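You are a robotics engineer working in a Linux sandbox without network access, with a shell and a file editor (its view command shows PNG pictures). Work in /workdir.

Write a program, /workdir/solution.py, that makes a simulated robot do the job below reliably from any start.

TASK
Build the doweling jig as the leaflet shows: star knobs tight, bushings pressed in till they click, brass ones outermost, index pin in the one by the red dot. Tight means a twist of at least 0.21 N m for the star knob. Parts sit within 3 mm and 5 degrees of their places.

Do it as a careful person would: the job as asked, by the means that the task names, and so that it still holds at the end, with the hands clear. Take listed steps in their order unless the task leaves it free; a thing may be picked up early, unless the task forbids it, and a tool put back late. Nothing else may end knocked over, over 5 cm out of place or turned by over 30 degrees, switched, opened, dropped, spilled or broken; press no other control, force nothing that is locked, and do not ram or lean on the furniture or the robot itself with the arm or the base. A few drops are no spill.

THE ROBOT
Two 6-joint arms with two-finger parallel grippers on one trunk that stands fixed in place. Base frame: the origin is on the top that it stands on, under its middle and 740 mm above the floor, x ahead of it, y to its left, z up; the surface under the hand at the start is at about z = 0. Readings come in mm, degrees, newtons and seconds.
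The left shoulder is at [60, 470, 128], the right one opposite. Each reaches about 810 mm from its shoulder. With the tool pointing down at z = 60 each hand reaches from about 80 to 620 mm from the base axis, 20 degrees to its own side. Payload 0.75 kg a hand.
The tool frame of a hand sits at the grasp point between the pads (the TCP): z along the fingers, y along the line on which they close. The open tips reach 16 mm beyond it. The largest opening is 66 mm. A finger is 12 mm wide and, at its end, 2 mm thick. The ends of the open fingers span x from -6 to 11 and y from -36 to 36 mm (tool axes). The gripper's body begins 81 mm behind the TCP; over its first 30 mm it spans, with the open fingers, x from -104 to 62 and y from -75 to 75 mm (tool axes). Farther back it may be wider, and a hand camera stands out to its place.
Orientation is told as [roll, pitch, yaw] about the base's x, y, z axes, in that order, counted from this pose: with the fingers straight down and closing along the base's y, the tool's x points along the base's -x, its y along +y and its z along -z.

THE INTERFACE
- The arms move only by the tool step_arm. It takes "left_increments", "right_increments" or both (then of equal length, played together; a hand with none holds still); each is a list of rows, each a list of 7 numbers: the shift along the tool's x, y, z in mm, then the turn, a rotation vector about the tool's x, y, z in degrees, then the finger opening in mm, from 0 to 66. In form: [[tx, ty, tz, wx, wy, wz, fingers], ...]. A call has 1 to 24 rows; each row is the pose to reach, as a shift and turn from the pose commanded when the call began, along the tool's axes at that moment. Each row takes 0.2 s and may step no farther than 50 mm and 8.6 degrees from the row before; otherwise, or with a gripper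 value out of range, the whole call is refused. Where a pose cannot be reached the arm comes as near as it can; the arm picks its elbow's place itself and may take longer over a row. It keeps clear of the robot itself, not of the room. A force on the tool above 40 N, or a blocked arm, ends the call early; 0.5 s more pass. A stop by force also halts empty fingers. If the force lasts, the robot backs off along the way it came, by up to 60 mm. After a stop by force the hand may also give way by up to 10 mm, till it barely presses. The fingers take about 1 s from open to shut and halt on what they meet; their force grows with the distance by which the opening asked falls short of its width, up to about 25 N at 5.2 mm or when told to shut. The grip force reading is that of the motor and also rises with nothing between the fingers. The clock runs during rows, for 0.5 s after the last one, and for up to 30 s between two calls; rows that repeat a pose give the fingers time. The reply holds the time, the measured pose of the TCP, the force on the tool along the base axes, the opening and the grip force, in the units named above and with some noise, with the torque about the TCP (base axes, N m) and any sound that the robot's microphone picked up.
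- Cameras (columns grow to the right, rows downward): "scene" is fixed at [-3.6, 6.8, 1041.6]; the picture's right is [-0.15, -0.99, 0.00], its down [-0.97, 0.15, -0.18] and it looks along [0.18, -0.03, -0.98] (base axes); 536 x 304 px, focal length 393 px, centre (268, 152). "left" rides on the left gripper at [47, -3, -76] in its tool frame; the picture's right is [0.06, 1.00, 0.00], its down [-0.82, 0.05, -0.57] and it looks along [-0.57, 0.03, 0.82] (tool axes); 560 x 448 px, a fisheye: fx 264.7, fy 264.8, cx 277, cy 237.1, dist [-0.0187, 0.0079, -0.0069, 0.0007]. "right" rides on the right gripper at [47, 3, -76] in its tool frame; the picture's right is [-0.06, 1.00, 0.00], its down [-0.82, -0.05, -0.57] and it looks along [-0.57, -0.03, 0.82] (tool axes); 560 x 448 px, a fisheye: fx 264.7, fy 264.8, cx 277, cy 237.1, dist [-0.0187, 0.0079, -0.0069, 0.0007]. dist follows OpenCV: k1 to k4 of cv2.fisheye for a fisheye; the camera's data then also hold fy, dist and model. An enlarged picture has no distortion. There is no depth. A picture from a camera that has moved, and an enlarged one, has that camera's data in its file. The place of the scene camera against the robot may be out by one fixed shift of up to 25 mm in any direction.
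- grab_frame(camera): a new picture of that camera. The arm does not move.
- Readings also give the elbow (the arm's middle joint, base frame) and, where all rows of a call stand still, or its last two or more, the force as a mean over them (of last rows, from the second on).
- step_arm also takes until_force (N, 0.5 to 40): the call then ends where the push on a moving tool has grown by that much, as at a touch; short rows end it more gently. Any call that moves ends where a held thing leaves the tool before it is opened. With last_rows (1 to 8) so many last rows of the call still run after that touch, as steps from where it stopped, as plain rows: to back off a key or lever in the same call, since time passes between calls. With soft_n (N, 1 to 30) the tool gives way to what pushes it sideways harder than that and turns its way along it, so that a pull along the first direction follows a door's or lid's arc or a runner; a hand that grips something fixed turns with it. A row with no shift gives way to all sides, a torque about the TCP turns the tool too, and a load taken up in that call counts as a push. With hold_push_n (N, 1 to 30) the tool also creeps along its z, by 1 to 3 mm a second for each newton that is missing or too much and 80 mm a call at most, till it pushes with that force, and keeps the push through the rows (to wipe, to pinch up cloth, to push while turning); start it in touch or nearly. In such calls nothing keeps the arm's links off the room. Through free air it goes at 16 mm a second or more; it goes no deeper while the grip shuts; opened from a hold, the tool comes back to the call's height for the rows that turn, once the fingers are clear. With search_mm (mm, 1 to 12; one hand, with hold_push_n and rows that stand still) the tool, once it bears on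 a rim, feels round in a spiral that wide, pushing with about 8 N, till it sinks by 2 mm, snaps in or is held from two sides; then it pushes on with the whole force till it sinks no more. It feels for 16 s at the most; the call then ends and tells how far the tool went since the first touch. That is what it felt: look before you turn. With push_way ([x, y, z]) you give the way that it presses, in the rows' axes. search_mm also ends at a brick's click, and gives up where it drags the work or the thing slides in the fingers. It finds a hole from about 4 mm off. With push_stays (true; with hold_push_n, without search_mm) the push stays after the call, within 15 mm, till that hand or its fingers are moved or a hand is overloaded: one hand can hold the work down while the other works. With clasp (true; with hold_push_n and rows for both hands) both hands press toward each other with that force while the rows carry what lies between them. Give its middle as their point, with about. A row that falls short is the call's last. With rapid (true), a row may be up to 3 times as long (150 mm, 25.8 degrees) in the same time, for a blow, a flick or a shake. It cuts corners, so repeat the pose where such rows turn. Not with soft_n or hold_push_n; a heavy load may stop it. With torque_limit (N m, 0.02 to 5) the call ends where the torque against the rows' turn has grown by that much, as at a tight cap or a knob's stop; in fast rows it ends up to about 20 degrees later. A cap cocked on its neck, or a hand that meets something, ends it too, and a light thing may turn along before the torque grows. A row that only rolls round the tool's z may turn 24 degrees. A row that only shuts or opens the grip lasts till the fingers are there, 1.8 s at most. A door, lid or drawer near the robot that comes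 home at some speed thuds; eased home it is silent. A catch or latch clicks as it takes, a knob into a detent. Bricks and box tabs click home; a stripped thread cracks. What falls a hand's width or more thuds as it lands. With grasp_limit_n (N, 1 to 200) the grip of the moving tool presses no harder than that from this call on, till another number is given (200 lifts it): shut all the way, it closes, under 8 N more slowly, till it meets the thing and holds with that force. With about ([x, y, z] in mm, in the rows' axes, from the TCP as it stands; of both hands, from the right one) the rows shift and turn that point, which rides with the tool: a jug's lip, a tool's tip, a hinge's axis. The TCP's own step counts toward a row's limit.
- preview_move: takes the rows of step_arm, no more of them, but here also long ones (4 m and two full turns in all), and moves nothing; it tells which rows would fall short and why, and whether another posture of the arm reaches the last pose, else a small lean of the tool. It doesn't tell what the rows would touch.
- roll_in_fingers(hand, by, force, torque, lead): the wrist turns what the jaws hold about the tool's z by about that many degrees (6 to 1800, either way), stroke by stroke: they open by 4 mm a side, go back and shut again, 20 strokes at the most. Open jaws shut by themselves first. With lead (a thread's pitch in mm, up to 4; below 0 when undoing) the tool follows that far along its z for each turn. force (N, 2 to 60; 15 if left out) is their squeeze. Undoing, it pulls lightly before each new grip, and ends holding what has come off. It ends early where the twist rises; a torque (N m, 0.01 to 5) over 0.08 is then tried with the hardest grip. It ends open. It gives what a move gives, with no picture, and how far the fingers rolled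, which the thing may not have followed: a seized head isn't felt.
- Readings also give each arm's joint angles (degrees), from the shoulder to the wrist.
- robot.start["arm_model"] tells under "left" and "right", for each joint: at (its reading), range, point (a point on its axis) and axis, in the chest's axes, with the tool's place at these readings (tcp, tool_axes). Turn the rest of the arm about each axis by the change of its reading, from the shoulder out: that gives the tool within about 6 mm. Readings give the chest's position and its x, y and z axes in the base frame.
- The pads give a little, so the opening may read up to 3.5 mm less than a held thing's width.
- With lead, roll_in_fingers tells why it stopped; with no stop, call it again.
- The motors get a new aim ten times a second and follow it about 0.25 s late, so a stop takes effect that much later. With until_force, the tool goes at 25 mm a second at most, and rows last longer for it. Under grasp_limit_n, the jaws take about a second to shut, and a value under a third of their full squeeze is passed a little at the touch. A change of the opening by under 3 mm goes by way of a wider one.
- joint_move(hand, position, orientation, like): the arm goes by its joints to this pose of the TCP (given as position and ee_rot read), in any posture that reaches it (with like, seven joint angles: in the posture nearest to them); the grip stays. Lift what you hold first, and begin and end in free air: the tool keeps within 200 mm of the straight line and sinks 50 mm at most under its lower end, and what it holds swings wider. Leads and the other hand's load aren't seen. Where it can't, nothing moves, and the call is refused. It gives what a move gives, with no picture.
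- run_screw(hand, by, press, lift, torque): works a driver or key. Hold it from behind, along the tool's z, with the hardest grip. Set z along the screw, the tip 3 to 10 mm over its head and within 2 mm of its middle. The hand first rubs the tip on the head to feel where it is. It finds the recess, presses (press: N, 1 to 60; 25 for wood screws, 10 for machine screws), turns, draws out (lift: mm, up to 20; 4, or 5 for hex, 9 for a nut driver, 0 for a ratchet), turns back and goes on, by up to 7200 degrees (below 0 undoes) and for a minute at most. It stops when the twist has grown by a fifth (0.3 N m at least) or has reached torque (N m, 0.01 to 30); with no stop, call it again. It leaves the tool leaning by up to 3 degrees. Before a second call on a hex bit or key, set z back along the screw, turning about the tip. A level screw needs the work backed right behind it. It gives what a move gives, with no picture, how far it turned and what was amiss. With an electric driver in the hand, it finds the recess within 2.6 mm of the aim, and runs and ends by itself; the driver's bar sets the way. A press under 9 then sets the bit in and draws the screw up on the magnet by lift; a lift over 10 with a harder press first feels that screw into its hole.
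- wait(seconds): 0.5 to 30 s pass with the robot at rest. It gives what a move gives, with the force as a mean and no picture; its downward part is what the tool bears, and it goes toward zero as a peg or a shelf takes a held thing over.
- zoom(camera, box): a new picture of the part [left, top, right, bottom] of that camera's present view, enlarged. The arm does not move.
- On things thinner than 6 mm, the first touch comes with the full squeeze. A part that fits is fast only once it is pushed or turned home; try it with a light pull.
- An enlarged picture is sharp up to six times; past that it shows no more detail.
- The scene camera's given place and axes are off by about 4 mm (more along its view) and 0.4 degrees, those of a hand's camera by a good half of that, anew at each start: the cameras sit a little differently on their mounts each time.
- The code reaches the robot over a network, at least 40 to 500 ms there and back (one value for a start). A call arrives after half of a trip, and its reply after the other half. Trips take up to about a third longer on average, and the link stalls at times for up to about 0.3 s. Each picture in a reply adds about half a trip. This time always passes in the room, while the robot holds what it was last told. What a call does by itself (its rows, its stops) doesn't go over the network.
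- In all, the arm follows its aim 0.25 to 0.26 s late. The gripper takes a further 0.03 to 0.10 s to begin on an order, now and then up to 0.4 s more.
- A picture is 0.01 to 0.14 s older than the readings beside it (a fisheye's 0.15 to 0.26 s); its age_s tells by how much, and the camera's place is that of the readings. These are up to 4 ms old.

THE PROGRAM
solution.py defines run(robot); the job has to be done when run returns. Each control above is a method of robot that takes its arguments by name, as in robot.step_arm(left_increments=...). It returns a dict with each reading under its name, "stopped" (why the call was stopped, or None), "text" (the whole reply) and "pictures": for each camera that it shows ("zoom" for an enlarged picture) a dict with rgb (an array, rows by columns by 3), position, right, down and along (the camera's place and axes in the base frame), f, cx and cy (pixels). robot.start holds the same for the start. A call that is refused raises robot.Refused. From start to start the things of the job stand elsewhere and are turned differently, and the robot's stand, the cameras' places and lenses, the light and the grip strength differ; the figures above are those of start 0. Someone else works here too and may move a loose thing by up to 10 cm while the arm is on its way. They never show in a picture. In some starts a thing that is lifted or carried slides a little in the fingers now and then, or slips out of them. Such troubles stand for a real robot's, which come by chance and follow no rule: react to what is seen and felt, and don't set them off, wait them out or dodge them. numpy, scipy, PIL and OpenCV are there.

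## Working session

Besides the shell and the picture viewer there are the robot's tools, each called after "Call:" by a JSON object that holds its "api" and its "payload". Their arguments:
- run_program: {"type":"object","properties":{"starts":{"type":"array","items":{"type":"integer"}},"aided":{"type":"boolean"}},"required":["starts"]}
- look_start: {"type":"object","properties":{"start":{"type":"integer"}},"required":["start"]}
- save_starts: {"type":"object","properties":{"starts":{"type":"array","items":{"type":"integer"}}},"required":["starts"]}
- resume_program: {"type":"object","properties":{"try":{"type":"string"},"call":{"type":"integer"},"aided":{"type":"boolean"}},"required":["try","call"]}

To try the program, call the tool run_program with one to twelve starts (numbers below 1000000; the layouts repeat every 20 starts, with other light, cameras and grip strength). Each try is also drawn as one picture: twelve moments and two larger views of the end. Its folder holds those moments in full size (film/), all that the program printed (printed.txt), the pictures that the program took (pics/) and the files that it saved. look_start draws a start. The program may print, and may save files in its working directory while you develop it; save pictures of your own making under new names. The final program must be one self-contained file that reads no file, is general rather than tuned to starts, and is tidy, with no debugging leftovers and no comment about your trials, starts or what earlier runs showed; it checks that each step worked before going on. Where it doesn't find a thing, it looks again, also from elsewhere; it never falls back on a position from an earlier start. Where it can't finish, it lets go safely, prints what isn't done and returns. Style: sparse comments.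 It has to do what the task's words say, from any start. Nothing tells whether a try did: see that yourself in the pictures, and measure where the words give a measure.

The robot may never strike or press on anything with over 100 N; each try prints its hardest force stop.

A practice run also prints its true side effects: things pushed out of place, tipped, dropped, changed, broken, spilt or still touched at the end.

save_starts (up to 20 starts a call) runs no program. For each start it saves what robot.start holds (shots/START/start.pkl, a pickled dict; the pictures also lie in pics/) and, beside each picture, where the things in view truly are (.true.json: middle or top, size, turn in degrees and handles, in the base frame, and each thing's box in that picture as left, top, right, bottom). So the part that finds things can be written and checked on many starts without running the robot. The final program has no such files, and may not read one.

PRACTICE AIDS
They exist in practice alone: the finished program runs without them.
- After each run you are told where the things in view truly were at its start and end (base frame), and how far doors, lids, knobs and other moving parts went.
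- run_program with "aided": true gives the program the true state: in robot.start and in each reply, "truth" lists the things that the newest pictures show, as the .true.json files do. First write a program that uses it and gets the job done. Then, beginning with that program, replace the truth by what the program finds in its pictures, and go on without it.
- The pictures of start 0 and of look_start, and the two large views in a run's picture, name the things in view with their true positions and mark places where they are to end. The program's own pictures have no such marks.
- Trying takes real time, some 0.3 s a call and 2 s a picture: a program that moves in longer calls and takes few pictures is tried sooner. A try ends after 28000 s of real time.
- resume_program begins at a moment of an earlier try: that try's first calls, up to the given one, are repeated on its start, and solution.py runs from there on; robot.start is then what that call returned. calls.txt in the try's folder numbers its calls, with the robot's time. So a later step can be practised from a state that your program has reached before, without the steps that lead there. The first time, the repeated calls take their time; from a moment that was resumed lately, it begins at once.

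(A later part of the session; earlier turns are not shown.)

```bash
cd /workdir && grep -n -A70 "== step 5" runs/024_start165/detail.txt | cut -c1-220 | head -90; cat jl.py cq.py off.py
```

```text
160: == step 5 fit_knob call 164 t 311
161-  #167 match star knob ok  q0.75 n266 s20 / q0.74 n266 s18 [ 0.3  1.  -0.5]
162-  #172 match star knob ok  q0.89 n253 s0 [-0.2 -0.2  0.1] grip [-0.8 -0.1 -0.7] tilt 0.3
163-  #175 match plate ok  q0.80 n94 s9 / q0.80 n94 s0 [ 1.   1.7 -0.1]
164-  #177 match star knob ok  q0.91 n233 s0 [-0. -0.  0.] grip [-0.9 -0.  -0.7] tilt 0.2
165-  #177 match plate ok  q0.65 n123 s13 [0.5 1.  0.8]
166-  #183 aimed [1.  0.1 7.1] [-0.   0.6  0.2] F [-3.2 -7.  -3.4] w 28.5
167-  #184 dipped [ 0.4 -0.3 -1.5] [-0.4 -0.3  0.2] F [ -5.9 -12.1   4. ] w 28.5
168-  #185 match star knob ok  q0.90 n251 s0 [-0. -0. -0.] grip [-1.1 -0.  -0.7] tilt 0.2
169-   stroke 156 [298.5 -35.7  74.7] twist 0.01 [-3.5 -7.8  5.1]
170-   regrip [296.8 -34.1  75.6] rise -0.5 0.0 idle 0.03 [3.1 3.9 2. ]
171-Trying again: the fingers have lost the star knob.
172-  #194 match plate ok  q0.92 n228 s2 [-1.1 -2.1  0.1]
173-  #195 match star knob BAD q0.18 n252 s1 / q0.22 n271 s2 [0. 0. 0.]
174-Trying again: the star knob is not where it was.
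175-  #199 trial star knob q0.23 n167 s9
176-  #199 trial star knob q0.22 n177 s5
177-  #199 trial star knob q0.00 n0 s0
178-  #204 trial star knob q0.65 n143 s5
179-  #204 trial star knob q0.43 n144 s7
180-  #204 trial star knob q0.45 n140 s13
181-  #204 trial star knob q0.36 n103 s7
182-  #204 trial star knob q0.43 n100 s2
183-  #204 trial star knob q0.42 n101 s10
184-  #204 trial star knob q0.35 n102 s3
185-  #204 trial star knob q0.41 n96 s5
186-  #204 trial star knob q0.43 n98 s3
187-  #204 trial star knob q0.38 n103 s6
188-  #204 trial star knob q0.41 n104 s4
189-  #204 trial star knob q0.41 n105 s3
190-  #204 trial star knob q0.41 n106 s4
191-  #204 trial star knob q0.44 n103 s8
192-  #204 trial star knob q0.39 n104 s1
193-  #204 trial star knob q0.40 n104 s2
194-  #204 trial star knob q0.45 n102 s2
195-  #204 trial star knob q0.37 n104 s8
196-  #204 trial star knob q0.82 n39 s18
197-  #204 trial star knob q0.37 n73 s7
198-  #204 trial star knob q0.42 n81 s3
199-  #204 trial star knob q0.33 n74 s3
200-  #204 trial star knob q0.31 n81 s4
201-  #204 trial star knob q0.34 n73 s4
202-  #204 trial star knob q0.40 n61 s7
203-  #204 trial star knob q0.32 n83 s8
204-  #204 trial star knob q0.37 n82 s7
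205-  #204 trial star knob q0.44 n81 s1
206-  #204 trial star knob q0.37 n48 s11
207-  #204 trial star knob q0.32 n81 s3
208-  #204 trial star knob q0.30 n81 s2
209-  #204 trial star knob q0.31 n82 s3
210-  #204 trial star knob q0.39 n70 s3
211-  #208 match star knob BAD q0.30 n252 s4 / q0.37 n262 s1 [0. 0. 0.]
212-Trying again: the star knob is not where it was.
213-  #216 trial star knob q0.59 n146 s4
214-  #216 trial star knob q0.58 n140 s11
215-  #216 trial star knob q0.59 n141 s11
216-  #216 trial star knob q0.33 n112 s3
217-  #216 trial star knob q0.39 n109 s2
218-  #216 trial star knob q0.41 n111 s2
219-  #216 trial star knob q0.38 n108 s2
220-  #216 trial star knob q0.39 n109 s2
221-  #216 trial star knob q0.34 n101 s4
222-  #216 trial star knob q0.39 n100 s5
223-  #216 trial star knob q0.35 n103 s2
224-  #216 trial star knob q0.36 n103 s5
225-  #216 trial star knob q0.40 n101 s2
226-  #216 trial star knob q0.39 n100 s7
227-  #216 trial star knob q0.43 n106 s4
228-  #216 trial star knob q0.44 n110 s3
229-  #216 trial star knob q0.36 n108 s1
230-  #216 trial star knob q0.44 n110 s2
import pickle,sys,numpy as np
np.set_printoptions(suppress=True,linewidth=200,precision=2)
run,a,b=sys.argv[1],int(sys.argv[2]),int(sys.argv[3]); base=int(sys.argv[4]) if sys.argv[4:] else 0
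L=pickle.load(open(f'runs/{run}/log.pkl','rb')); prev={}
for i,(n,k,e) in enumerate(L):
    i+=base
    if 'left_position' not in e: continue
    if a<=i<=b and n=='step_arm':
        s='left' if 'left_increments' in k else 'right'; r=k[s+'_increments']
        q=np.array(e[s+'_joint angles'])[[0,1,3,4,5,6]]
        print(i,s[0],len(r),'cmd',np.array(r[-1]).round(1),'q',q,'p',e[s+'_position'],'F',e[s+'_contact_force'],'Mz',e[s+'_moment'][2],'w',e[s+'_gripper_width'],(e['stopped'] or '')[:40])
"""commanded vs. measured joints: cq.py run side a b"""
import sys,pickle,numpy as np
from off import *
run,side,a,b=sys.argv[1],sys.argv[2],int(sys.argv[3]),int(sys.argv[4])
import glob
job=ck(run,sorted(glob.glob(f'runs/{run}/ck_*.pkl'))[0].split('ck_')[1][:-4]); arm=getattr(job,side)
L=pickle.load(open(f'runs/{run}/log.pkl','rb'))
C=arm.stated(L[0][2]); qc=np.array(L[0][2][side+'_joint angles'])[JOINTS]*DEG
np.set_printoptions(precision=2,suppress=True,linewidth=200)
for i,(n,k,e) in enumerate(L):
    if 'left_position' not in e: continue
    q=arm.solve(arm.stated(e),np.array(e[side+'_joint angles'])[JOINTS]*DEG)
    if n=='step_arm' and side+'_increments' in k:
        r=np.array(k[side+'_increments'][-1]); C=C@pose(r[:3],turn(r[3:6]*DEG))
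        if e['stopped']: C=arm.stated(e)
        qc=arm.solve(C,q)
        if a<=i<=b: print(i,len(k[side+'_increments']),'q',q/DEG,'cmd-q',(qc-q)/DEG,'z',e[side+'_position'][2],'Fz',e[side+'_contact_force'][2],'w',e[side+'_gripper_width'],'STOP' if e['stopped'] else '')
"""offline: load a checkpoint and pictures of a run"""
import pickle,sys,glob,os
_src=''.join(open(f).read() for f in sorted(glob.glob('/workdir/src/[a-z]_*.py')))
exec(_src)
np.set_printoptions(suppress=True,linewidth=200,precision=2)
class Fake:
    Refused=ValueError
    def grab_frame(s,camera): return s.reply
    def zoom(s,camera,box): return s.reply
FAKE=Fake()
class Unpick(pickle.Unpickler):
    def persistent_load(s,p): return FAKE if p=='robot' else globals()[p[6:]] if p[:5]=='class' else globals()[p[6:]].shape
def ck(run,tag): return Unpick(open(f'runs/{run}/ck_{tag}.pkl','rb')).load()[1]
_logs={}
def log(run):
    if run not in _logs: _logs[run]=pickle.load(open(f'runs/{run}/log.pkl','rb'))
    return _logs[run]
def picfile(run,n):
    fs=sorted((f for f in glob.glob(f'runs/{run}/pics/*.png') if not f.split('/')[-1].startswith('000_')),key=lambda f:int(f.split('/')[-1].split('_')[0]))
    total=sum(bool(x[2].get('cams')) for x in log(run)); fs=fs[len(fs)-total:] if len(fs)>total else fs
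    return fs[sum(bool(x[2].get('cams')) for x in log(run)[:n])]
def pic(job,run,n,base=0):
    L=log(run); name,k,e=L[n-base]; last=next(x[2] for x in L[n-base::-1] if 'left_position' in x[2])
    for arm in job.arms: arm.read(last)
    (c,cam),=e['cams'].items(); f=picfile(run,n-base)
    FAKE.reply={'pictures':{x:dict(cam,rgb=cv2.imread(f)[:,:,::-1]) for x in ('left','right','zoom')}}
    return job.picture(job.left if k['camera']=='left' else job.right)
def overlay(v,fits,k=1):
    im=cv2.resize(v.rgb,None,fx=k,fy=k,interpolation=cv2.INTER_CUBIC)[:,:,::-1].copy()
    for f in fits:
        if f is None or not f.count: continue
        for u,m in zip(v.project(apply(f.T,f.X)),f.met):
            cv2.circle(im,tuple(int(x) for x in np.round(((u+.5)*k-.5)*16)),14,(0,255,0) if m>.5 else (0,0,255),-1,cv2.LINE_AA,4)
    return im
def sheet(ims,nc,out='view/a.png',maxw=1300):
    h=max(i.shape[0] for i in ims); w=max(i.shape[1] for i in ims)
    ims=[cv2.copyMakeBorder(i,0,h-i.shape[0],0,w-i.shape[1],0) for i in ims]
    while len(ims)%nc: ims.append(ims[0]*0)
    m=np.vstack([np.hstack(ims[i:i+nc]) for i in range(0,len(ims),nc)]); s=min(1,maxw/m.shape[1],maxw/m.shape[0])
    cv2.imwrite(out,cv2.resize(m,None,fx=s,fy=s,interpolation=cv2.INTER_AREA))
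def info(f): return 'none' if f is None else 'q%.2f n%d s%.0f'%(f.quality,f.count,f.surprise)
```

```bash
cd /workdir && python jl.py 024_start163 152 166; python jl.py 024_start165 176 190; ls runs/024_start163/pics | tail -30 | tr '\n' ' '; cat tile.py
```

```text
152 r 6 cmd [ 1.2 -2.4 16.7  0.4  0.4 -0.2  0. ] q [  59.6   40.8   56.6   -4.2   81.  -153.4] p [347.8, -7.9, 78.6] F [1.1, 1.4, 3.9] Mz -0.01 w 28.8 
154 r 5 cmd [  2.6  -0.8 -10.    0.4   1.2   0.2   0. ] q [  59.6   40.8   56.6   -4.3   81.1 -153.4] p [347.6, -8.3, 78.5] F [-2.4, -3.3, -1.3] Mz -0.04 w 28.8 
155 r 5 cmd [ 0.   0.   0.2 -0.   0.  -0.   0. ] q [  59.6   40.8   56.6   -4.3   81.1 -153.4] p [347.9, -8.2, 78.7] F [-2.1, -2.8, -1.5] Mz 0.02 w 28.8 
156 r 5 cmd [ 0.1  0.2 -0.1 -0.1  0.   0.   0. ] q [  59.6   40.8   56.6   -4.4   80.8 -153.4] p [348.8, -7.3, 78.9] F [0.2, -0.1, 0.1] Mz 0.01 w 28.8 
157 r 5 cmd [-1.1 -0.1 -0.2  0.1 -0.4 -0.   0. ] q [  59.6   40.8   56.6   -4.5   80.5 -153.4] p [349.6, -6.7, 79.2] F [6.7, 9.3, 0.0] Mz 0.07 w 28.8 
158 r 5 cmd [ 0.  -0.1 -0.3  0.1  0.   0.   0. ] q [  59.6   40.8   56.5   -4.6   80.7 -153.4] p [349.5, -7.2, 79.5] F [4.8, 6.3, 0.0] Mz 0.01 w 28.8 
159 r 5 cmd [-1.2  0.5 18.5 -1.1 -1.3 -0.2  0. ] q [  59.6   41.4   56.6   -4.5   80.5 -153.4] p [349.5, -7.2, 73.2] F [-5.8, -10.2, 4.5] Mz -0.01 w 28.8 
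161 r 15 cmd [  0.   0.   1.   0.   0. 299.   0.] q [ 59.4  41.6  56.2  -4.5  80.6 145.1] p [351.8, -7.8, 73.0] F [-5.0, -7.8, 6.7] Mz 0.05 w 28.8 
162 r 2 cmd [ 0.   0.   0.1  0.   0.  17.7  0. ] q [ 59.4  41.6  56.2  -4.6  80.5 162.7] p [352.2, -7.7, 73.0] F [-3.0, -5.4, 7.8] Mz 0.02 w 28.8 
163 r 3 cmd [  1.6   1.5 -13.   -0.3   1.4  -0.3  54. ] q [ 59.4  41.6  56.5  -4.5  80.3 162.9] p [351.6, -7.5, 71.6] F [5.1, 6.7, -0.3] Mz 0.01 w 53.8 
164 r 16 cmd [   0.    0.    0.    0.    0. -300.    0.] q [  59.5   41.5   56.5   -4.5   80.7 -137.3] p [349.9, -8.0, 72.0] F [-1.8, -4.3, -2.4] Mz 0.02 w 0.0 
166 r 3 cmd [ 0.2  0.8  0.3 -0.1 -0.1  0.  45. ] q [  59.5   41.5   56.5   -4.4   80.7 -137.3] p [349.6, -7.8, 72.4] F [-0.2, 0.4, -1.5] Mz 0.0 w 45.4 
176 r 6 cmd [ 3.  -1.5 17.1  0.5  0.7 -0.2  0. ] q [  61.3   29.3   76.2    1.4   74.1 -156.7] p [290.7, -38.5, 80.6] F [0.4, 1.7, 5.0] Mz 0.01 w 28.5 
178 r 4 cmd [  4.2  -3.7 -20.9   0.9   2.   -0.1   0. ] q [  61.3   29.3   75.4    1.5   74.8 -156.7] p [291.3, -37.4, 84.6] F [0.6, 0.7, -7.4] Mz -0.01 w 28.5 
179 r 5 cmd [-2.   1.1 11.  -0.5 -1.2  0.3  0. ] q [  61.3   29.3   75.6    1.5   74.7 -156.5] p [291.0, -37.8, 83.9] F [2.1, 6.0, 1.6] Mz 0.03 w 28.5 
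180 r 5 cmd [ 2.  -1.  -1.8  0.2  0.5  0.2  0. ] q [  61.3   29.3   75.5    1.4   74.3 -156.4] p [291.9, -36.4, 84.4] F [0.9, 0.2, -0.5] Mz 0.01 w 28.5 
181 r 5 cmd [-0.9  0.3 -0.5 -0.1 -0.3  0.   0. ] q [  61.3   29.3   75.3    1.3   74.6 -156.4] p [292.2, -36.4, 85.6] F [-1.5, -3.4, -2.2] Mz 0.0 w 28.5 
182 r 5 cmd [-2.   0.8  1.1 -0.2 -0.5  0.   0. ] q [  61.3   29.3   75.5    1.4   74.4 -156.4] p [292.3, -36.3, 84.9] F [2.9, 3.9, -0.7] Mz 0.02 w 28.5 
183 r 5 cmd [ 1.8 -0.9 -1.6  0.3  0.4 -0.   0. ] q [  61.3   29.2   75.3    1.3   74.8 -156.4] p [291.9, -37.3, 85.6] F [-3.2, -7.0, -3.4] Mz 0.04 w 28.5 
184 r 6 cmd [-1.1  2.3 17.7 -1.2 -1.8 -0.   0. ] q [  61.3   30.3   75.2    1.3   74.8 -156.4] p [291.4, -37.3, 77.0] F [-5.9, -12.1, 4.0] Mz 0.02 w 28.5 
186 r 9 cmd [  0.    0.    0.5   0.    0.  156.1   0. ] q [61.  30.5 74.9  1.1 74.9 -0.6] p [294.7, -37.7, 77.1] F [-3.5, -7.8, 5.1] Mz 0.01 w 28.5 
187 r 3 cmd [ -1.4   0.7 -10.1  -0.   -1.1  -0.4  54. ] q [61.2 30.5 74.9  1.3 75.  -0.4] p [292.9, -37.2, 77.3] F [2.1, 2.5, -0.4] Mz 0.0 w 53.6 
188 r 8 cmd [   0.    0.    0.    0.    0. -120.    0.] q [  61.3   30.5   74.7    1.1   75.  -120.3] p [293.0, -36.0, 78.0] F [3.1, 3.9, 2.0] Mz 0.04 w 0.0 
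190 r 3 cmd [ 1.5 -1.1 -1.3  0.1  0.2  0.2 45. ] q [  61.3   30.5   74.4    1.2   75.  -120.3] p [293.0, -35.0, 79.4] F [-2.2, -3.7, -1.5] Mz 0.01 w 44.5 
221_zoom.json 221_zoom.png 223_left.json 223_left.png 225_zoom.json 225_zoom.png 228_zoom.json 228_zoom.png 231_left.json 231_left.png 233_zoom.json 233_zoom.png 236_zoom.json 236_zoom.png 238_left.json 238_left.png 240_zoom.json 240_zoom.png 244_zoom.json 244_zoom.png 246_left.json 246_left.png 248_zoom.json 248_zoom.png 251_zoom.json 251_zoom.png 253_left.json 253_left.png 255_zoom.json 255_zoom.png import sys,cv2,numpy as np
out=sys.argv[1]; nc=int(sys.argv[2]); fs=[f for f in sys.argv[3:] if __import__("os").path.exists(f)]
ims=[cv2.imread(f) for f in fs]
h=max(i.shape[0] for i in ims); w=max(i.shape[1] for i in ims)
T=[]
for f,i in zip(fs,ims):
    i=cv2.copyMakeBorder(i,0,h-i.shape[0],0,w-i.shape[1],0)
    cv2.putText(i,f.split('/')[-1][:-4],(3,14),0,0.5,(0,255,255),1)
    T.append(i)
while len(T)%nc: T.append(np.zeros_like(T[0]))
m=np.vstack([np.hstack(T[r:r+nc]) for r in range(0,len(T),nc)])
W=int(__import__("os").environ.get("W",1300)); s=min(1,W/m.shape[1],W/m.shape[0])
if s<1: m=cv2.resize(m,None,fx=s,fy=s,interpolation=cv2.INTER_AREA)
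cv2.imwrite(out,m)
```

```bash
cd /workdir && W=1600 python tile.py view/a.png 3 runs/024_start163/fit0151.jpg runs/024_start163/fit0153.jpg runs/024_start163/fit0160.jpg runs/024_start165/fit0175.jpg runs/024_start165/fit0177.jpg runs/024_start165/fit0185.jpg
```

```text
(no output)
```

View /workdir/view/a.png

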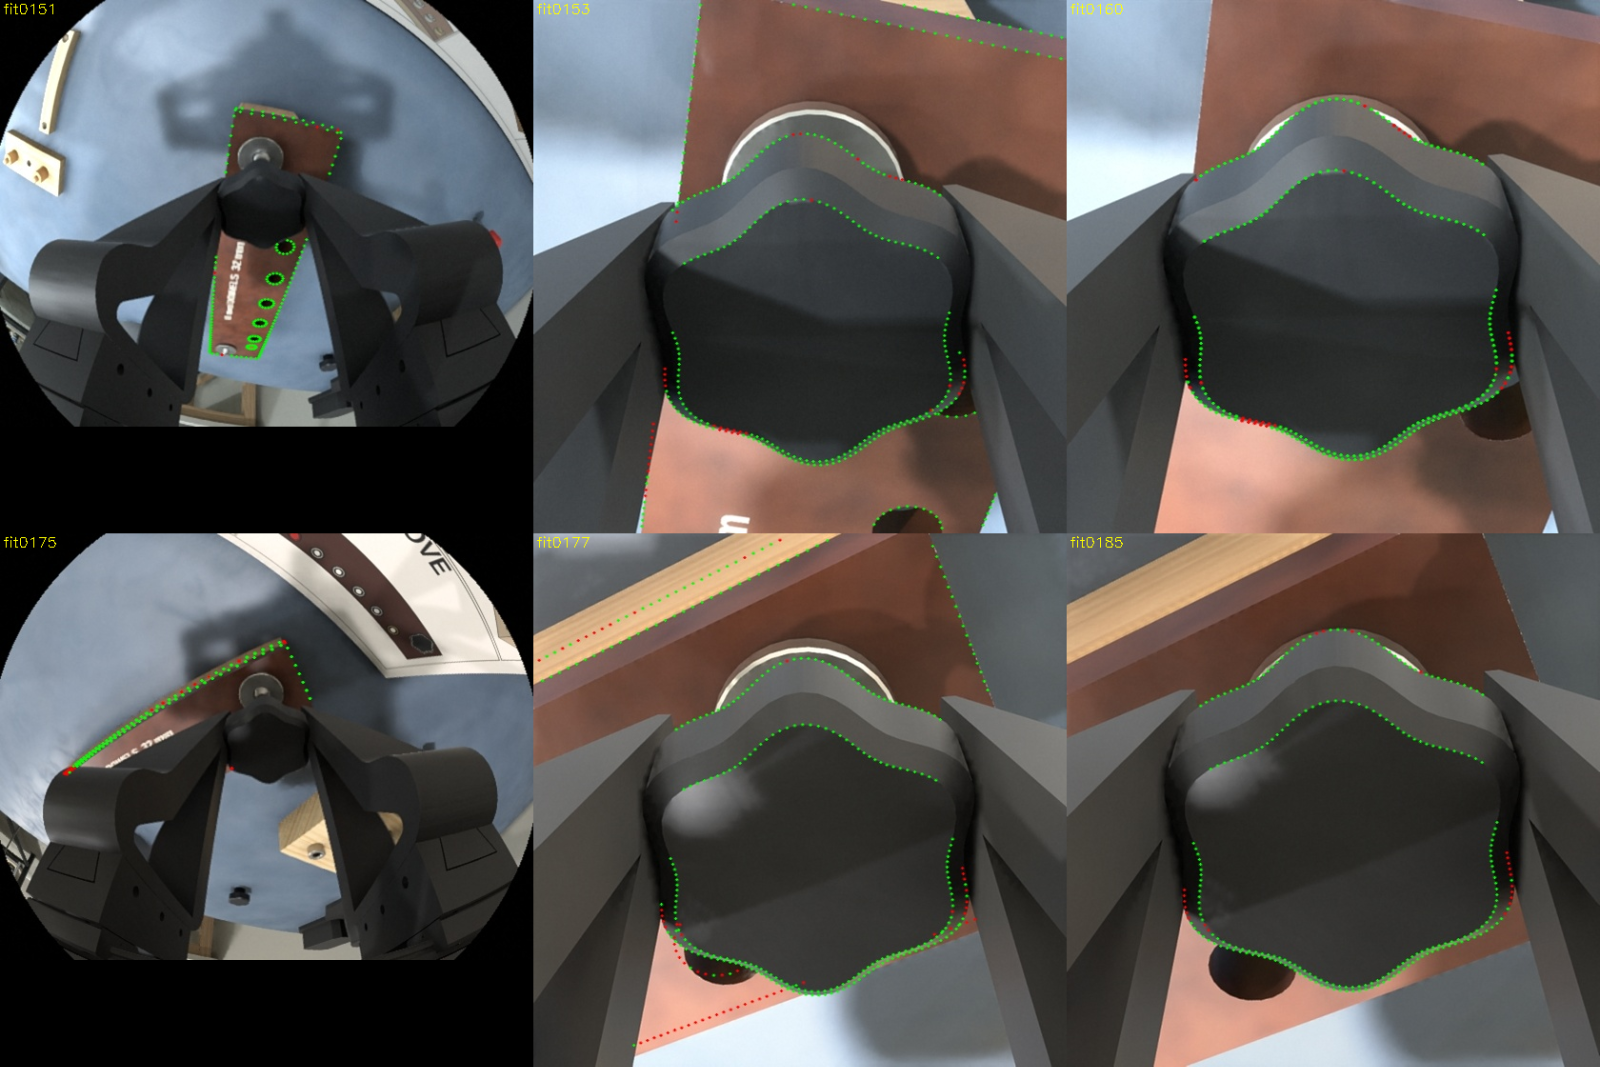

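```bash
cd /workdir && python cq.py 024_start163 right 146 165; echo; python cq.py 024_start165 right 172 189; for r in runs/024_start*; do echo $r; grep -E "aimed|dipped|regrip|stroke|tight|== step" $r/detail.txt | awk '/fit_knob/{p=1} /fit_bushing/{p=0} p' | grep -E "aimed|dipped" | cut -c1-100; done
```

```text
146 3 q [ 66.79   6.84 124.6   -4.53  47.95   7.4 ] cmd-q [ 0.06 -0.43 -0.29  0.86 -0.02 -0.37] z 21.1 Fz 0.7 w 28.8 
147 6 q [ 66.83   5.03 123.73  -4.63  50.55   7.45] cmd-q [-0.   -1.04 -0.78  1.1   0.29 -0.63] z 34.7 Fz -8.0 w 28.8 
149 17 q [ 62.73  15.33  93.81  -4.5   70.09 -67.38] cmd-q [-0.23 -0.09 -0.54  0.88 -0.05 -0.55] z 104.3 Fz 0.6 w 28.8 
150 17 q [  59.74   40.11   54.68   -4.29   84.04 -153.32] cmd-q [-0.24 -0.09  0.28  0.71 -0.28 -0.39] z 95.1 Fz 4.1 w 28.8 
152 6 q [  59.61   40.79   56.62   -4.22   80.91 -153.44] cmd-q [-0.14 -0.15  0.42  0.82 -0.43 -0.3 ] z 78.6 Fz 3.9 w 28.8 
154 5 q [  59.63   40.8    56.62   -4.26   81.03 -153.42] cmd-q [-0.09 -1.02  0.08  0.73 -0.62 -0.13] z 78.5 Fz -1.3 w 28.8 
155 5 q [  59.65   40.82   56.57   -4.4    81.03 -153.37] cmd-q [-0.1  -1.04  0.16  0.82 -0.66 -0.16] z 78.7 Fz -1.5 w 28.8 
156 5 q [  59.63   40.84   56.49   -4.44   80.76 -153.47] cmd-q [-0.05 -1.05  0.2   0.73 -0.34 -0.01] z 78.9 Fz 0.1 w 28.8 
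157 5 q [  59.61   40.79   56.54   -4.48   80.45 -153.48] cmd-q [-0.04 -0.97  0.08  1.    0.32 -0.11] z 79.2 Fz 0.0 w 28.8 
158 5 q [  59.64   40.81   56.44   -4.62   80.71 -153.43] cmd-q [-0.1  -1.04  0.2   1.23  0.03 -0.15] z 79.5 Fz 0.0 w 28.8 
159 5 q [  59.59   41.48   56.42   -4.49   80.54 -153.48] cmd-q [ 0.    0.3   0.11  0.63 -0.07 -0.06] z 73.2 Fz 4.5 w 28.8 
161 15 q [ 59.38  41.6   56.25  -4.54  80.52 145.06] cmd-q [ 0.2   0.23  0.39  0.72 -0.19  0.39] z 73.0 Fz 6.7 w 28.8 
162 2 q [ 59.39  41.6   56.26  -4.65  80.42 162.76] cmd-q [ 0.19  0.23  0.4   0.83 -0.12  0.4 ] z 73.0 Fz 7.8 w 28.8 
163 3 q [ 59.42  41.65  56.43  -4.56  80.24 162.89] cmd-q [ 0.1  -1.12  0.09  0.87  0.07 -0.25] z 71.6 Fz -0.3 w 53.8 
164 16 q [  59.51   41.62   56.39   -4.49   80.69 -137.27] cmd-q [ 0.02 -1.09  0.13  0.75 -0.36 -0.07] z 72.0 Fz -2.4 w 0.0 

173 18 q [ 70.71  13.02  96.46   1.52  71.5  -56.41] cmd-q [-0.07  0.11 -0.5   0.48  0.1  -0.33] z 107.1 Fz -1.7 w 28.5 
174 18 q [  61.36   28.01   74.71    1.29   77.67 -156.43] cmd-q [-0.21  0.34  0.27  0.44 -0.34 -0.27] z 99.1 Fz 4.1 w 28.5 
176 6 q [  61.31   29.27   76.23    1.4    74.08 -156.59] cmd-q [-0.16  0.02  0.53  0.59 -0.3  -0.46] z 80.6 Fz 5.0 w 28.5 
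178 4 q [  61.27   29.28   75.43    1.49   74.84 -156.63] cmd-q [-0.03 -1.55 -0.15  0.53 -0.23 -0.36] z 84.6 Fz -7.4 w 28.5 
179 5 q [  61.28   29.22   75.68    1.49   74.65 -156.43] cmd-q [-0.01 -0.42 -0.02  0.53 -0.22 -0.31] z 83.9 Fz 1.6 w 28.5 
180 5 q [  61.29   29.24   75.54    1.42   74.36 -156.4 ] cmd-q [-0.02 -0.51 -0.12  0.6  -0.22 -0.14] z 84.4 Fz -0.5 w 28.5 
181 5 q [  61.3    29.23   75.32    1.32   74.63 -156.36] cmd-q [-0.01 -0.49 -0.02  0.68 -0.05 -0.15] z 85.6 Fz -2.2 w 28.5 
182 5 q [  61.27   29.2    75.5     1.38   74.34 -156.41] cmd-q [ 0.03 -0.47  0.03  0.64  0.5  -0.07] z 84.9 Fz -0.7 w 28.5 
183 5 q [  61.28   29.2    75.37    1.31   74.83 -156.37] cmd-q [-0.01 -0.49 -0.09  0.78 -0.2  -0.15] z 85.6 Fz -3.4 w 28.5 
184 6 q [  61.33   30.31   75.19    1.31   74.88 -156.32] cmd-q [-0.03  0.55 -0.05  0.41 -0.15 -0.16] z 77.0 Fz 4.0 w 28.5 
186 9 q [61.06 30.48 74.88  1.14 75.01 -0.56] cmd-q [ 0.25  0.41  0.31  0.6  -0.26  0.2 ] z 77.1 Fz 5.1 w 28.5 
187 3 q [61.23 30.38 75.    1.25 74.97 -0.41] cmd-q [ 0.12 -0.53 -0.06  0.49 -0.09 -0.25] z 77.3 Fz -0.4 w 53.6 
188 8 q [  61.3    30.48   74.69    1.16   75.02 -120.32] cmd-q [ 0.05 -0.65  0.28  0.54 -0.21 -0.34] z 78.0 Fz 2.0 w 0.0 
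runs/024_start160
  #164 aimed [0.3 0.6 5. ] [ 0.1  0.7 -0. ] F [4.9 8.4 1.4] w 28.5
  #165 dipped [-0.3 -0.3 -2.1] [-0.2  0.1 -0. ] F [ 6.7  9.7 11.8] w 28.5
  #213 aimed [0.1 1.  5.1] [0.1 0.9 0. ] F [-0.4 -3.1 -1.5] w 28.5
  #214 dipped [-0.2  0.8 -1.5] [-0.2  0.1  0. ] F [-1.8 -9.7  6.3] w 28.5
runs/024_start161
  #144 aimed [-0.3 -0.7  5. ] [-0.2  0.3  0.1] F [-3.5 -6.8 -2.9] w 28.6
  #145 dipped [-0.8 -1.7 -1.9] [-0.6 -0.5  0.2] F [-2.6 -5.2  6.7] w 28.6
  #225 aimed [0.4 0.5 7.9] [0.7 1.6 0.2] F [-0.5 -9.9 -3. ] w 28.6
  #226 dipped [ 0.3 -0.  -1.8] [-0.1  1.9  0.1] F [-1.  -9.9  3.3] w 28.6
runs/024_start162
  #149 aimed [0.3 0.8 7.3] [0.1 0.9 0. ] F [14.3 20.   0.6] w 28.5
  #150 dipped [-0.4  0.1 -1.8] [-0.3 -0.   0. ] F [ -7.8 -10.8   4.5] w 28.5
  #200 aimed [-0.2  0.5  7.7] [ 0.5  0.9 -0.5] F [-0.9 -1.  -0.4] w 28.5
  #201 dipped [-0.1  0.7 -0.1] [ 0.3  0.3 -0.4] F [ -2.2 -17.4   2.5] w 28.5
runs/024_start163
  #158 aimed [2.3 0.7 5.5] [-0.2  0.9  0. ] F [4.8 6.3 0. ] w 28.8
  #159 dipped [ 2.1  0.6 -0.7] [-0.3  0.4  0. ] F [ -5.8 -10.2   4.5] w 28.8
runs/024_start164
  #154 aimed [0.1 0.6 5. ] [ 0.1  0.4 -0. ] F [-0.5  2.3 -2. ] w 28.6
  #155 dipped [-0.5 -0.2 -1.8] [-0.1 -0.2 -0. ] F [-4.7 -8.5  4.4] w 28.6
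  #236 aimed [0.1 0.1 5.9] [0.5 0.1 0.1] F [-0.6 -6.6 -1.9] w 28.6
  #237 dipped [-0.3 -0.8 -1.4] [-0.1  0.2  0.1] F [-2.1 -6.5  5.6] w 28.6
runs/024_start165
  #183 aimed [1.  0.1 7.1] [-0.   0.6  0.2] F [-3.2 -7.  -3.4] w 28.5
  #184 dipped [ 0.4 -0.3 -1.5] [-0.4 -0.3  0.2] F [ -5.9 -12.1   4. ] w 28.5
runs/024_start173
  #165 aimed [-0.   0.3  2.9] [ 0.1  0.3 -0. ] F [-1.  -3.2 -2.6] w 28.8
  #166 dipped [-0.1 -0.6 -1.9] [-0.1 -0.1 -0. ] F [-1.2 -3.   8.5] w 28.8
  #246 aimed [-0.7  2.7  6.9] [-0.4 -1.4  0. ] F [ 0.3  2.4 -1.4] w 28.5
  #247 dipped [-0.7  1.8 -1.7] [-0.5 -0.4  0. ] F [-0.7 -2.8  5.2] w 28.5
runs/024_start178
  #176 aimed [ 0.3 -0.7  5.6] [ 0.3  0.4 -0.5] F [ 2.2  2.8 -0.1] w 28.5
  #177 dipped [ 0.2 -1.1 -1.3] [ 0.  -0.3 -0.5] F [ -9.  -14.5   4.3] w 28.5
  #252 aimed [1.3 1.9 5.6] [ 0.9  0.2 -0.7] F [ 0.2  0.4 -0.3] w 28.5
  #253 dipped [ 0.7  1.2 -1.2] [ 0.   0.1 -0.8] F [-1.9 -8.5  6.7] w 28.5
```

```bash
cd /workdir && cat src/b_shapes.py | sed -n 130,272p; cat src/c_view.py | sed -n 60,182p
```

```text
    stows: tuple = ()
    plain: float = 0.7

    @property
    def opening(self):
        return min(1.3 * self.width + 6, OPEN)

    @property
    def big(self):
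        return self.period >= 180

    def clearance(self, grip):
        """How far above its seat the part has to stay for the fingertips to keep off what lies below."""
        tips = apply(inv(grip), [(x, 0, TIP_Z) for x in TIP_X])
        return lack(tips[:, 2].min() + self.height - self.sunk, 1.5)

    def grip(self, lean):
        """The part's pose between fingers that lean by so many degrees against its axis."""
        pad = min(self.depth / 2, 4)
        return pose([self.offset, 0, TIP_Z - pad], turn([0, lean * DEG, 0]) @ TOOL_DOWN) @ pose([0, 0, self.depth - pad])

    def suits(self, grip):
        """Whether the part can be set in when it lies so between the fingers."""
        off = grip[:3, 3] - self.grip(0)[:3, 3]
        if self.lean == 0 and np.linalg.norm(off[:2]) > 3:
            return False
        return 180 - tilt_of(grip) < self.lean + 4 and (not self.period or abs(off[2]) < 0.28 * max(self.depth, 16))

    @property
    def mark(self):
        """The point at which it shows most."""
        return np.array([0, 0, -min(self.height, PIN_HEAD_H) / 2])

    def standing(self, top=None):
        return [flat(0, 0, top or self.height, deg) for deg in range(0, self.period or 1, 20)]

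    def lying(self):
        """Its poses on the ground when it has toppled, with its mark over the origin."""
        poses = []
        for tilt, deg in product(self.tilts, range(0, 360, 24)):
            R = yawed(deg) @ turn([0, tilt * DEG, 0]) @ yawed(self.period / 2)
            poses.append(pose([*(-R @ self.mark)[:2], -(self.shape.cloud() @ R[2]).min()], R))
        return poses


def fence_shape():
    shape = Shape().box(259.8, 35.8, 1 - FENCE_H, 0)
    for x in (-STUD_X, STUD_X):
        shape.lathe(x, 0, [(3.95, 0), (3.95, STUD_H - 1), (3.05, STUD_H)])
    return shape


def plate_shape():
    shape = Shape().box(260, 58, -PLATE_H, 0).rim(DOT_X, SEAT_Y, 0, 5)
    for x in (-STUD_X, STUD_X):
        shape.rim(x, STUD_Y, 0, 4.3)
    for x in STEEL_X + BRASS_X:
        shape.rim(x, SEAT_Y, 0, 6.1)
    return shape


def knob_shape():
    shape = Shape().rim(0, 0, 0, 14.22, 1.08).rim(0, 0, -1.5, 15.92, 1.17, True).rim(0, 0, -11.4, 15.92, 1.17)
    return shape.drum(0, 0, 14.7, -11.4, -1.5).drum(0, 0, 13.2, -11.4, 0).drum(0, 0, 9, -24, -11.4)


def bushing_shape():
    profile = [(5.3, -21), (6, -20), (6, -HEAD_H), (8.5, -HEAD_H), (8.5, -0.8), (7.7, 0)]
    return Shape().lathe(0, 0, profile).rim(0, 0, 0, 5.0)


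def pin_shape():
    profile = [(2.9, -47), (3.95, -46.2), (3.95, -PIN_HEAD_H), (7.5, 1 - PIN_HEAD_H), (7.5, -2.1), (6, 0)]
    return Shape().lathe(0, 0, profile, smooth=[-2.1])


def washer_shape():
    return Shape().lathe(0, 0, [(12.1, -3.7), (12.1, -0.4), (11.7, 0)], smooth=[-0.4]).rim(0, 0, 0, 4.4)


def stand_shape():
    shape = Shape().box(90, 40, -STAND_H, 0)
    for x in PEGS_X:
        shape.drum(x, 0, 4, 0, PEG_H - 5)
    return shape


FENCE = Kind("fence", fence_shape(), FENCE_H, 180, width=36, depth=20)
PLATE = Kind("plate", plate_shape(), PLATE_H, 360, width=58, depth=10, draw=25, entry=STUD_H)
WASHER = Kind("washer", washer_shape(), 4, width=24, depth=5, entry=STUD_H - PLATE_H, stows=(PEG_H,))
KNOB = Kind("star knob", knob_shape(), 24, 60, width=30, depth=16, entry=STUD_H - PLATE_H - 4, offset=0, lean=0,
            tilts=(62, 90), stows=(33,), plain=0.58)
BUSHING = Kind("bushing", bushing_shape(), 21, width=17, depth=7, draw=17, entry=PLATE_H, sunk=PLATE_H, lean=20,
               tilts=(90,), stows=(HEAD_H,))
PIN = Kind("index pin", pin_shape(), 47, width=15, depth=13, draw=36, entry=47 - PIN_STANDS, tilts=(90,),
           stows=(PIN_STANDS, PIN_STANDS + HEAD_H), plain=0.45)
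BLOCK = Kind("bushing block", Shape().box(200, 100, -35.5, 0), 36, 180)
STAND = Kind("washer stand", stand_shape(), STAND_H, 180)

# The leaflet leans back from its frame, which sits in the middle of its front edge.
SLOPE = pose(R=turn([0, 22 * DEG, 0]))
LEAFLET = Shape().solid((0, -210, 0), (60, 210, 286), SLOPE).solid((110, -210, 0), (193, 210, 120))
POLE = Shape().drum(0, 0, 48, 0, 55).drum(-4, 0, 36, 0, 115).solid((-90, -20, 110), (10, 20, 420))
ARM_BASE = Shape().drum(0, 0, 108, 0, 22).drum(0, 0, 68, 0, 150).solid((-200, -60, 0), (0, 60, 60))


def finger_lines(opening, side):
    """The outline of a fingertip as its own hand's camera sees it: flank, end, inner edge."""
    y = side * opening / 2
    front, back = np.array([TIP_X[0], y, TIP_Z]), np.array([TIP_X[1], y, TIP_Z])
    heel = front + [0, side * 1.9, 0]
    flank, inner = np.array([0.197, side * 0.444, -1]), np.array([-0.349, side * 0.097, -1])
    return [(heel + 22 * flank, heel + 1.5 * flank), (front - [0.7, 0, 0], back + [0.7, 0, 0]),
            (back + 1.5 * inner, back + 35 * inner)]


def finger_shape(opening):
    shape = Shape()
    shape.lines = finger_lines(opening, -1) + finger_lines(opening, 1)
    return shape


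def behind_fingers(eye, X, opening):
    """Which points, in the tool's frame, the fingers cover."""
    rays = unit(X - eye)
    hidden = np.zeros(len(X), bool)
    for side in (-1, 1):
        inside = np.array([3, side * (opening / 2 + 3), 0]) - eye
        normals = [unit(np.cross(a - eye, b - eye)) for a, b in finger_lines(opening, side)]
        flank, end, inner = (rays @ normal * np.sign(inside @ normal) > -0.006 for normal in normals)
        hidden |= (flank | (rays @ [-0.82, 0, -0.57] > 0.02)) & end & inner
    return hidden


def hand_cloud(opening):
    """Points on the fingers and on the gripper's body, in the tool's frame."""
    fingers = [(x, side * y, TIP_Z - s) for s in (0, 6, 13, 22, 34, 50, 70) for side in (-1, 1)
               for x in np.linspace(TIP_X[1] - 0.35 * min(s, 50), TIP_X[0] + 0.2 * s, 3)
               for y in (opening / 2, opening / 2 + 2 + 0.45 * min(s, 60))]
    body = [(x, y, z) for x in np.linspace(-104, 62, 8) for y in np.linspace(-75, 75, 7) for z in (-81, -125)
            if x in (-104, 62) or abs(y) == 75]
    wrist = [(x, y, z) for x in (-45, 45) for y in (-45, 45) for z in (-170, -220)]
    return np.array(fingers + body + wrist + [(60, 0, -70)])
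        """How surely each pixel lies on a sharp edge, for eight directions of its normal."""
        if self._maps is None:
            fine, soft = (cv2.GaussianBlur(self.tones, (0, 0), s) for s in (0.9, 3.5))
            gx, gy = (cv2.Sobel(fine - 0.7 * soft, cv2.CV_32F, *d, scale=1 / 8) for d in ((1, 0), (0, 1)))
            xx, xy, yy = (gx * gx).sum(2), (gx * gy).sum(2), (gy * gy).sum(2)
            size = np.sqrt(xx + yy)
            normal = np.arctan2(2 * xy, xx - yy)
            strength = size * size / (size * size + (2.5 * np.median(size) + 0.03) ** 2)
            strength *= size > 0.75 * cv2.dilate(size, np.ones((3, 3), np.uint8))
            self._maps = np.stack([255 * strength * np.maximum(np.cos(normal - k * np.pi / 4), 0) ** 2
                                   for k in range(8)]).astype(np.uint8)
        return self._maps

    def nearest_edges(self, uv, normal, reach):
        """Offset, contrast and polarity of the best edge within `reach` pixels along each normal."""
        s = np.arange(-reach - 2, reach + 2.01, 0.5)
        along = normal[:, ::-1] * [-1, 1]
        grid = uv[:, None] + s[None, :, None] * normal[:, None]
        profile = sum(self.sample(self.tones, grid + k * along[:, None]) for k in (-1.2, 0, 1.2)) / 3
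        slope = 2 * ndimage.gaussian_filter1d(profile, 1.4, axis=1, order=1, mode="nearest")
        size = np.linalg.norm(slope, axis=2)
        peak = (size[:, 1:-1] >= size[:, :-2]) & (size[:, 1:-1] > size[:, 2:]) & (abs(s[1:-1]) <= reach)
        merit = peak * size[:, 1:-1] / (size[:, 1:-1] + 0.5) * np.exp(-0.5 * (s[1:-1] / reach) ** 2)
        i, k = np.arange(len(uv)), merit.argmax(1) + 1
        a, b, c = size[i, k - 1], size[i, k], size[i, k + 1]
        offset = s[k] + 0.25 * np.clip((a - c) / np.minimum(a - 2 * b + c, -1e-9), -2, 2)
        return offset, b * (merit.max(1) > 0), np.sign(slope[i, k].sum(1))


class Outline:
    """A shape's visible edges in one view, for a guess of its pose in the camera's frame."""

    def __init__(self, view, shape, T, hidden, spacing=7.0):
        eye = inv(T)[:3, 3]
        X, along = shape.edges(eye, max(spacing * np.linalg.norm(eye) / view.f[0], 0.4))
        inside = apply(T, X)
        keep = (inside[:, 2] > 10) & view.shows(view.project(inside)) & ~shape.hides(eye, X) & ~hidden(inside)
        keep &= np.linalg.norm(np.cross(unit(X - eye), along), axis=1) > 0.15
        self.X, inside = X[keep], inside[keep]
        self.uv = view.project(inside)
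        t = unit(view.project(apply(T, self.X + 0.05 * along[keep])) - self.uv)
        self.normal = t[:, ::-1] * [1, -1]
        steps = np.diag([1e-2] * 3 + [1e-4] * 3)
        self.flow = np.stack([(view.project(apply(T @ nudge(d), self.X)) - self.uv) / d.sum() for d in steps], -1)
        self.J = np.einsum("ni,nij->nj", self.normal, self.flow)
        # The few points on a bar's ends count as much as the many on its sides.
        across = unit(self.J[:, :2])
        share = ((across @ np.linalg.inv(across.T @ across + 5 * np.eye(2))) * across).sum(1) + 1e-9
        self.share = share / max(share.sum(), 1e-9)


def likely_poses(view, outline, T, cov, count):
    """Tries the outline at all places that `cov` allows and gives the best few."""
    pick = np.searchsorted(np.cumsum(outline.share), (np.arange(110) + 0.5) / 110)
    uv, normal, flow = outline.uv[pick], outline.normal[pick], outline.flow[pick]
    root = np.linalg.cholesky(cov + 1e-12 * np.eye(6))
    _, sizes, modes = np.linalg.svd((flow @ root).reshape(-1, 6) / np.sqrt(len(uv)), full_matrices=False)
    cell, nodes = 1.0, np.zeros((1, 0))
    while np.prod(np.maximum(5 * sizes / cell, 1)) > 40000:
        cell *= 1.08
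    for size in np.maximum(sizes, 1e-6):
        steps = np.arange(-int(3.4 * size / cell), 3.4 * size / cell) * cell / size
        nodes = np.c_[np.repeat(nodes, len(steps), 0), np.tile(steps, len(nodes))]
        nodes = nodes[(nodes ** 2).sum(1) < 12]
    moves = nodes @ modes @ root.T
    blot = np.ones((2 * int(cell * 0.65) + 1,) * 2, np.uint8)
    maps = np.stack([cv2.dilate(m, blot) for m in view.edge_maps()]) / np.float32(255)
    maps -= maps.mean(0) * 0.8
    maps[:, [0, -1]] = maps[:, :, [0, -1]] = 0.1
    way = np.rint(np.arctan2(normal[:, 1], normal[:, 0]) / (np.pi / 8)).astype(int) % 8
    u, v = (np.clip(np.float32(uv[:, k] + 0.5) + np.float32(moves) @ np.float32(flow[:, k].T), 0, size - 1).astype(np.int16)
            for k, size in enumerate((view.w, view.h)))
    score = maps[way, v, u].mean(1) - 0.004 * (nodes ** 2).sum(1)
    poses, least = [], score.max() - 0.12
    while len(poses) < count and score.max() > least:
        poses.append(T @ nudge(moves[score.argmax()]))
        score[np.linalg.norm((nodes - nodes[score.argmax()]) * sizes, axis=1) < 1.5 * cell + 0.8] = -9
    return poses, max(2.5, 1.6 * cell)


class Fit:
    """A shape pulled onto the picture's edges, held back by what was known of its pose."""

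    def __init__(self, view, shape, T, prior, cov, hidden, reach, expected):
        self.T, self.quality, self.count, self.surprise, self.merit = T, 0.0, 0, 0.0, 0.0
        hold = np.zeros((7, 7))
        hold[:6, :6] = np.linalg.inv(cov + 1e-12 * np.eye(6))
        hold[6, 6] = 1 / 0.25 ** 2
        for reach in [r for r in reach * 0.65 ** np.arange(8) if r > 2] + [2.0, 2.0]:
            outline = Outline(view, shape, self.T, hidden)
            if len(outline.uv) < 12:
                return
            offset, contrast, polarity = view.nearest_edges(outline.uv, outline.normal, reach)
            # The seventh unknown is how far glare moves all edges toward their dark side.
            J = np.c_[outline.J, polarity]
            trust = np.clip((contrast - 0.05) / 0.3, 0, 1) * min(1, 60 / len(J)) / 0.4 ** 2
            back, d = np.r_[gap(self.T, prior), 0], np.zeros(7)
            for k in range(8):
                weight = trust / (1 + ((offset - J @ d) / max(0.6 * reach * 0.75 ** k, 0.7)) ** 2) ** 2
                H, b = J.T @ (weight[:, None] * J), J.T @ (weight * offset)
                d = np.linalg.solve(H + hold, b + hold @ back)
            self.T = self.T @ nudge(d[:6])
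        b, glare = b - H[:, :6] @ d[:6], H[6, 6] + hold[6, 6]
        self.H = H[:6, :6] - np.outer(H[:6, 6], H[6, :6]) / glare
        self.b = b[:6] - H[:6, 6] * b[6] / glare
        self.X, self.count = outline.X, len(J)
        self.met = (abs(offset - J @ d) < 0.9) * np.clip((contrast - 0.05) / 0.15, 0, 1)
        self.quality = self.met @ outline.share
        back = gap(self.T, prior)
        self.surprise = back @ hold[:6, :6] @ back
        self.merit = self.quality * min(1, self.count / expected) ** 0.5 - 0.003 * self.surprise

    def bears_out(self, least):
        return self.quality >= least and self.surprise < 30


def best_fit(view, shape, T, cov, hidden, spread=None):
    outline = Outline(view, shape, T, hidden)
    if len(outline.uv) < 12:
        return None
    poses, reach = likely_poses(view, outline, T, cov if spread is None else spread, 5)
    fits = [Fit(view, shape, start, T, cov, hidden, reach, len(outline.uv)) for start in poses]
    return max(fits, key=lambda fit: fit.merit)
```

```bash
cd /workdir && sed -n 95,160p runs/024_start165/detail.txt | cut -c1-170; python - <<'E'
import cv2
a=cv2.imread('runs/024_start165/fit0175.jpg');b=cv2.imread('runs/024_start165/fit0177.jpg')
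import numpy as np
a=cv2.resize(a[60:330,30:400],None,fx=2.4,fy=2.4,interpolation=cv2.INTER_CUBIC); b=cv2.resize(b,(a.shape[0],a.shape[0]))
cv2.imwrite('view/a.png',np.hstack([a,b]))
E
```

```text
  #41 trial star knob q0.87 n141 s5
  #43 trial star knob q0.78 n142 s14
  #43 trial star knob q0.77 n143 s5
  #43 trial star knob q0.77 n143 s8
  found [('bushing', [215, -244, 36]), ('fence', [233, 59, 30]), ('plate', [234, 378, 22]), ('washer ', [143, 281, 10]), ('index p', [323, -200, 47]), ('washer', [143, 25
 == step 1 lay_fence call 43 t 95
   site 4463 [202.  16.] -30 cost 77 low 32 high 109 left 560 right 542
  #45 match fence ok  q0.83 n188 s3 / q0.83 n186 s1 [-0.7  0.8  0.8]
Trying again: the fingers did not get round the fence.
   site 4463 [202.  16.] -30 cost 77 low 32 high 109 left 560 right 542
  #53 match fence ok  q0.83 n186 s1 / q0.82 n186 s0 [ 0.3 -0.1  0.3]
  #60 match fence ok  q0.85 n221 s0 / q0.86 n222 s0 [0.2 0.1 0.3] grip [ 2.2 -0.1 -5.9] tilt 0.7
  #62 match fence ok  q0.78 n222 s1 / q0.80 n222 s1 [-0.2  0.1 -0.1] grip [ 1.9 -0.1 -5.8] tilt 0.8
  #67 match fence ok  q0.90 n184 s1 [-0.4 -0.   0.3]
 == step 2 fit_plate call 67 t 138
  #71 match plate ok  q0.98 n232 s4 [ 0.3 -0.9  0.8]
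  #71 trial plate q0.98 n232 s0
  #71 trial plate q0.60 n247 s0
  #78 match plate ok  q0.99 n270 s1 [ 0.8 -0.4  0.3] grip [3.9 0.2 6.6] tilt 0.3
  #80 match fence ok  q0.95 n198 s1 [-0.1 -0.5 -0.3]
  #82 match fence ok  q1.00 n28 s1 [-0.3  0.2 -0.1]
  #84 match plate ok  q0.97 n270 s0 [-0.  0. -0.] grip [3.9 0.2 6.6] tilt 0.5
  #86 match plate ok  q0.95 n270 s0 [ 0.  0. -0.] grip [3.9 0.2 6.6] tilt 0.5
  #89 aimed [ 0.6 -0.6  5.6] [ 0.1 -0.5  0.2] F [ 1.4 -0.3 -3.9] w 57.4
  #90 dipped [ 0.1  0.8 -4.7] [-0.6  0.3  0.1] F [-1.6  5.4  0.3] w 57.4
  #91 down [-0.  -0.6  0.5] [ 0.1  0.  -0. ] F [ 1.  -3.7  8.8] w 57.4
  #94 match plate ok  q0.99 n222 s1 [ 0.3 -0.8  0.5]
   height 0.0
 == step 3 fit_loose call 94 t 186
  #96 match washer ok  q0.88 n275 s4 / q0.88 n275 s1 [-0.3  1.1 -0.2]
  #104 match washer ok  q0.92 n255 s2 [-0.7 -1.2  0.8] grip [ 3.8  0.2 10.6] tilt 0.5
  #106 match plate ok  q0.96 n84 s3 [ 0.7 -0.5 -0.5]
  #108 match washer ok  q0.98 n193 s0 [ 0.1 -0.  -0. ] grip [ 3.7  0.2 10.6] tilt 0.6
  #108 match plate ok  q0.92 n26 s6 [-0.5  0.  -0.3]
  #114 aimed [ 0.1 -1.9  4.2] [ 0.5 -1.5  0.3] F [  6.  -11.6  -0.1] w 21.3
  #115 dipped [-0.1 -2.   2.6] [ 0.4 -1.6  0.3] F [-8.7 18.  -2.6] w 21.3
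  #116 wiggled [-0.7 -0.9  0.6] [-0.  -1.6  0.1] F [ 1.1 -4.3  2.1] w 21.3
  #117 wiggled [-0.7 -0.3 -0.6] [-0.3 -1.8  0.1] F [ 3.9 -9.7  2.7] w 21.3
Trying again: the washer did not go in.
  #121 match plate ok  q0.93 n87 s0 [-0.  -0.   0.1]
  #123 match washer ok  q0.96 n184 s0 [0. 0. 0.] grip [ 3.7  0.2 10.6] tilt 0.6
  #123 match plate ok  q0.92 n51 s4 [-0.5  0.1  0.4]
  #129 aimed [ 0.3  0.1 17.2] [ 0.7 -1.3  0.1] F [-1.3  2.5 -4.2] w 21.3
  #130 dipped [-0.7  1.7  0.6] [-0.9 -0.7  0.1] F [-0.4 -0.9  2.3] w 21.3
  #131 wiggled [-1.7  3.3 -3.4] [-1.3 -0.6 -0.1] F [-0.7  3.   0. ] w 21.3
  #132 down [-1.6  3.8  1.3] [-1.4 -0.6 -0.2] F [ 3.6 -7.8  3.1] w 21.3
  #135 match plate ok  q0.98 n98 s5 [-1.4  1.8 -0.1]
  #136 match washer ok  q0.86 n179 s10 [-0.2  1.1 -1. ]
   height -0.5
 == step 4 fit_loose call 136 t 258
  #138 match washer ok  q0.84 n275 s0 / q0.84 n275 s0 [0.  0.2 0.3]
  #144 match washer ok  q0.93 n255 s4 [-0.7 -1.3  0.9] grip [ 4.5  0.2 14. ] tilt 0.9
  #146 match plate ok  q0.87 n65 s6 / q0.79 n82 s1 [0.2 0.3 1.1]
  #148 match washer ok  q0.96 n192 s0 [-0.  -0.  -0.1] grip [ 4.5  0.2 14.1] tilt 1.1
  #148 match plate ok  q0.99 n108 s11 [-0.   0.5 -0.7]
  #153 aimed [ 1.  -0.9 11.7] [-1.1 -1.7 -0.4] F [ 1.6 -2.5 -3.7] w 21.3
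  #154 dipped [ 0.7  1.2 -0.3] [-0.9  0.1 -0.3] F [-1.1  7.1  0.7] w 21.3
  #155 wiggled [ 0.1  2.2 -1.8] [-0.5  0.1 -0.2] F [-0.3  0.8  1. ] w 21.3
  #156 wiggled [ 0.8  3.4 -4.1] [-0.4  0.1 -0.3] F [ 0.2 -4.7  1.6] w 21.3
  #157 down [0.9 3.3 3.8] [-0.4  0.1 -0.3] F [-0.7  0.9  2.1] w 21.3
  #158 match washer ok  q0.89 n233 s0 [-0.  0.  0.] grip [ 4.5  0.2 14.1] tilt 1.1
  #160 down [0.2 2.9 1.3] [ 0.  -0.2 -0.2] F [ 0.2 -3.1  1.8] w 21.3
  #163 match plate ok  q0.92 n105 s3 [-0.9  1.5 -0. ]
  #164 match washer ok  q0.82 n185 s4 [ 0.3  0.6 -0.7]
   height -0.4
 == step 5 fit_knob call 164 t 311
```

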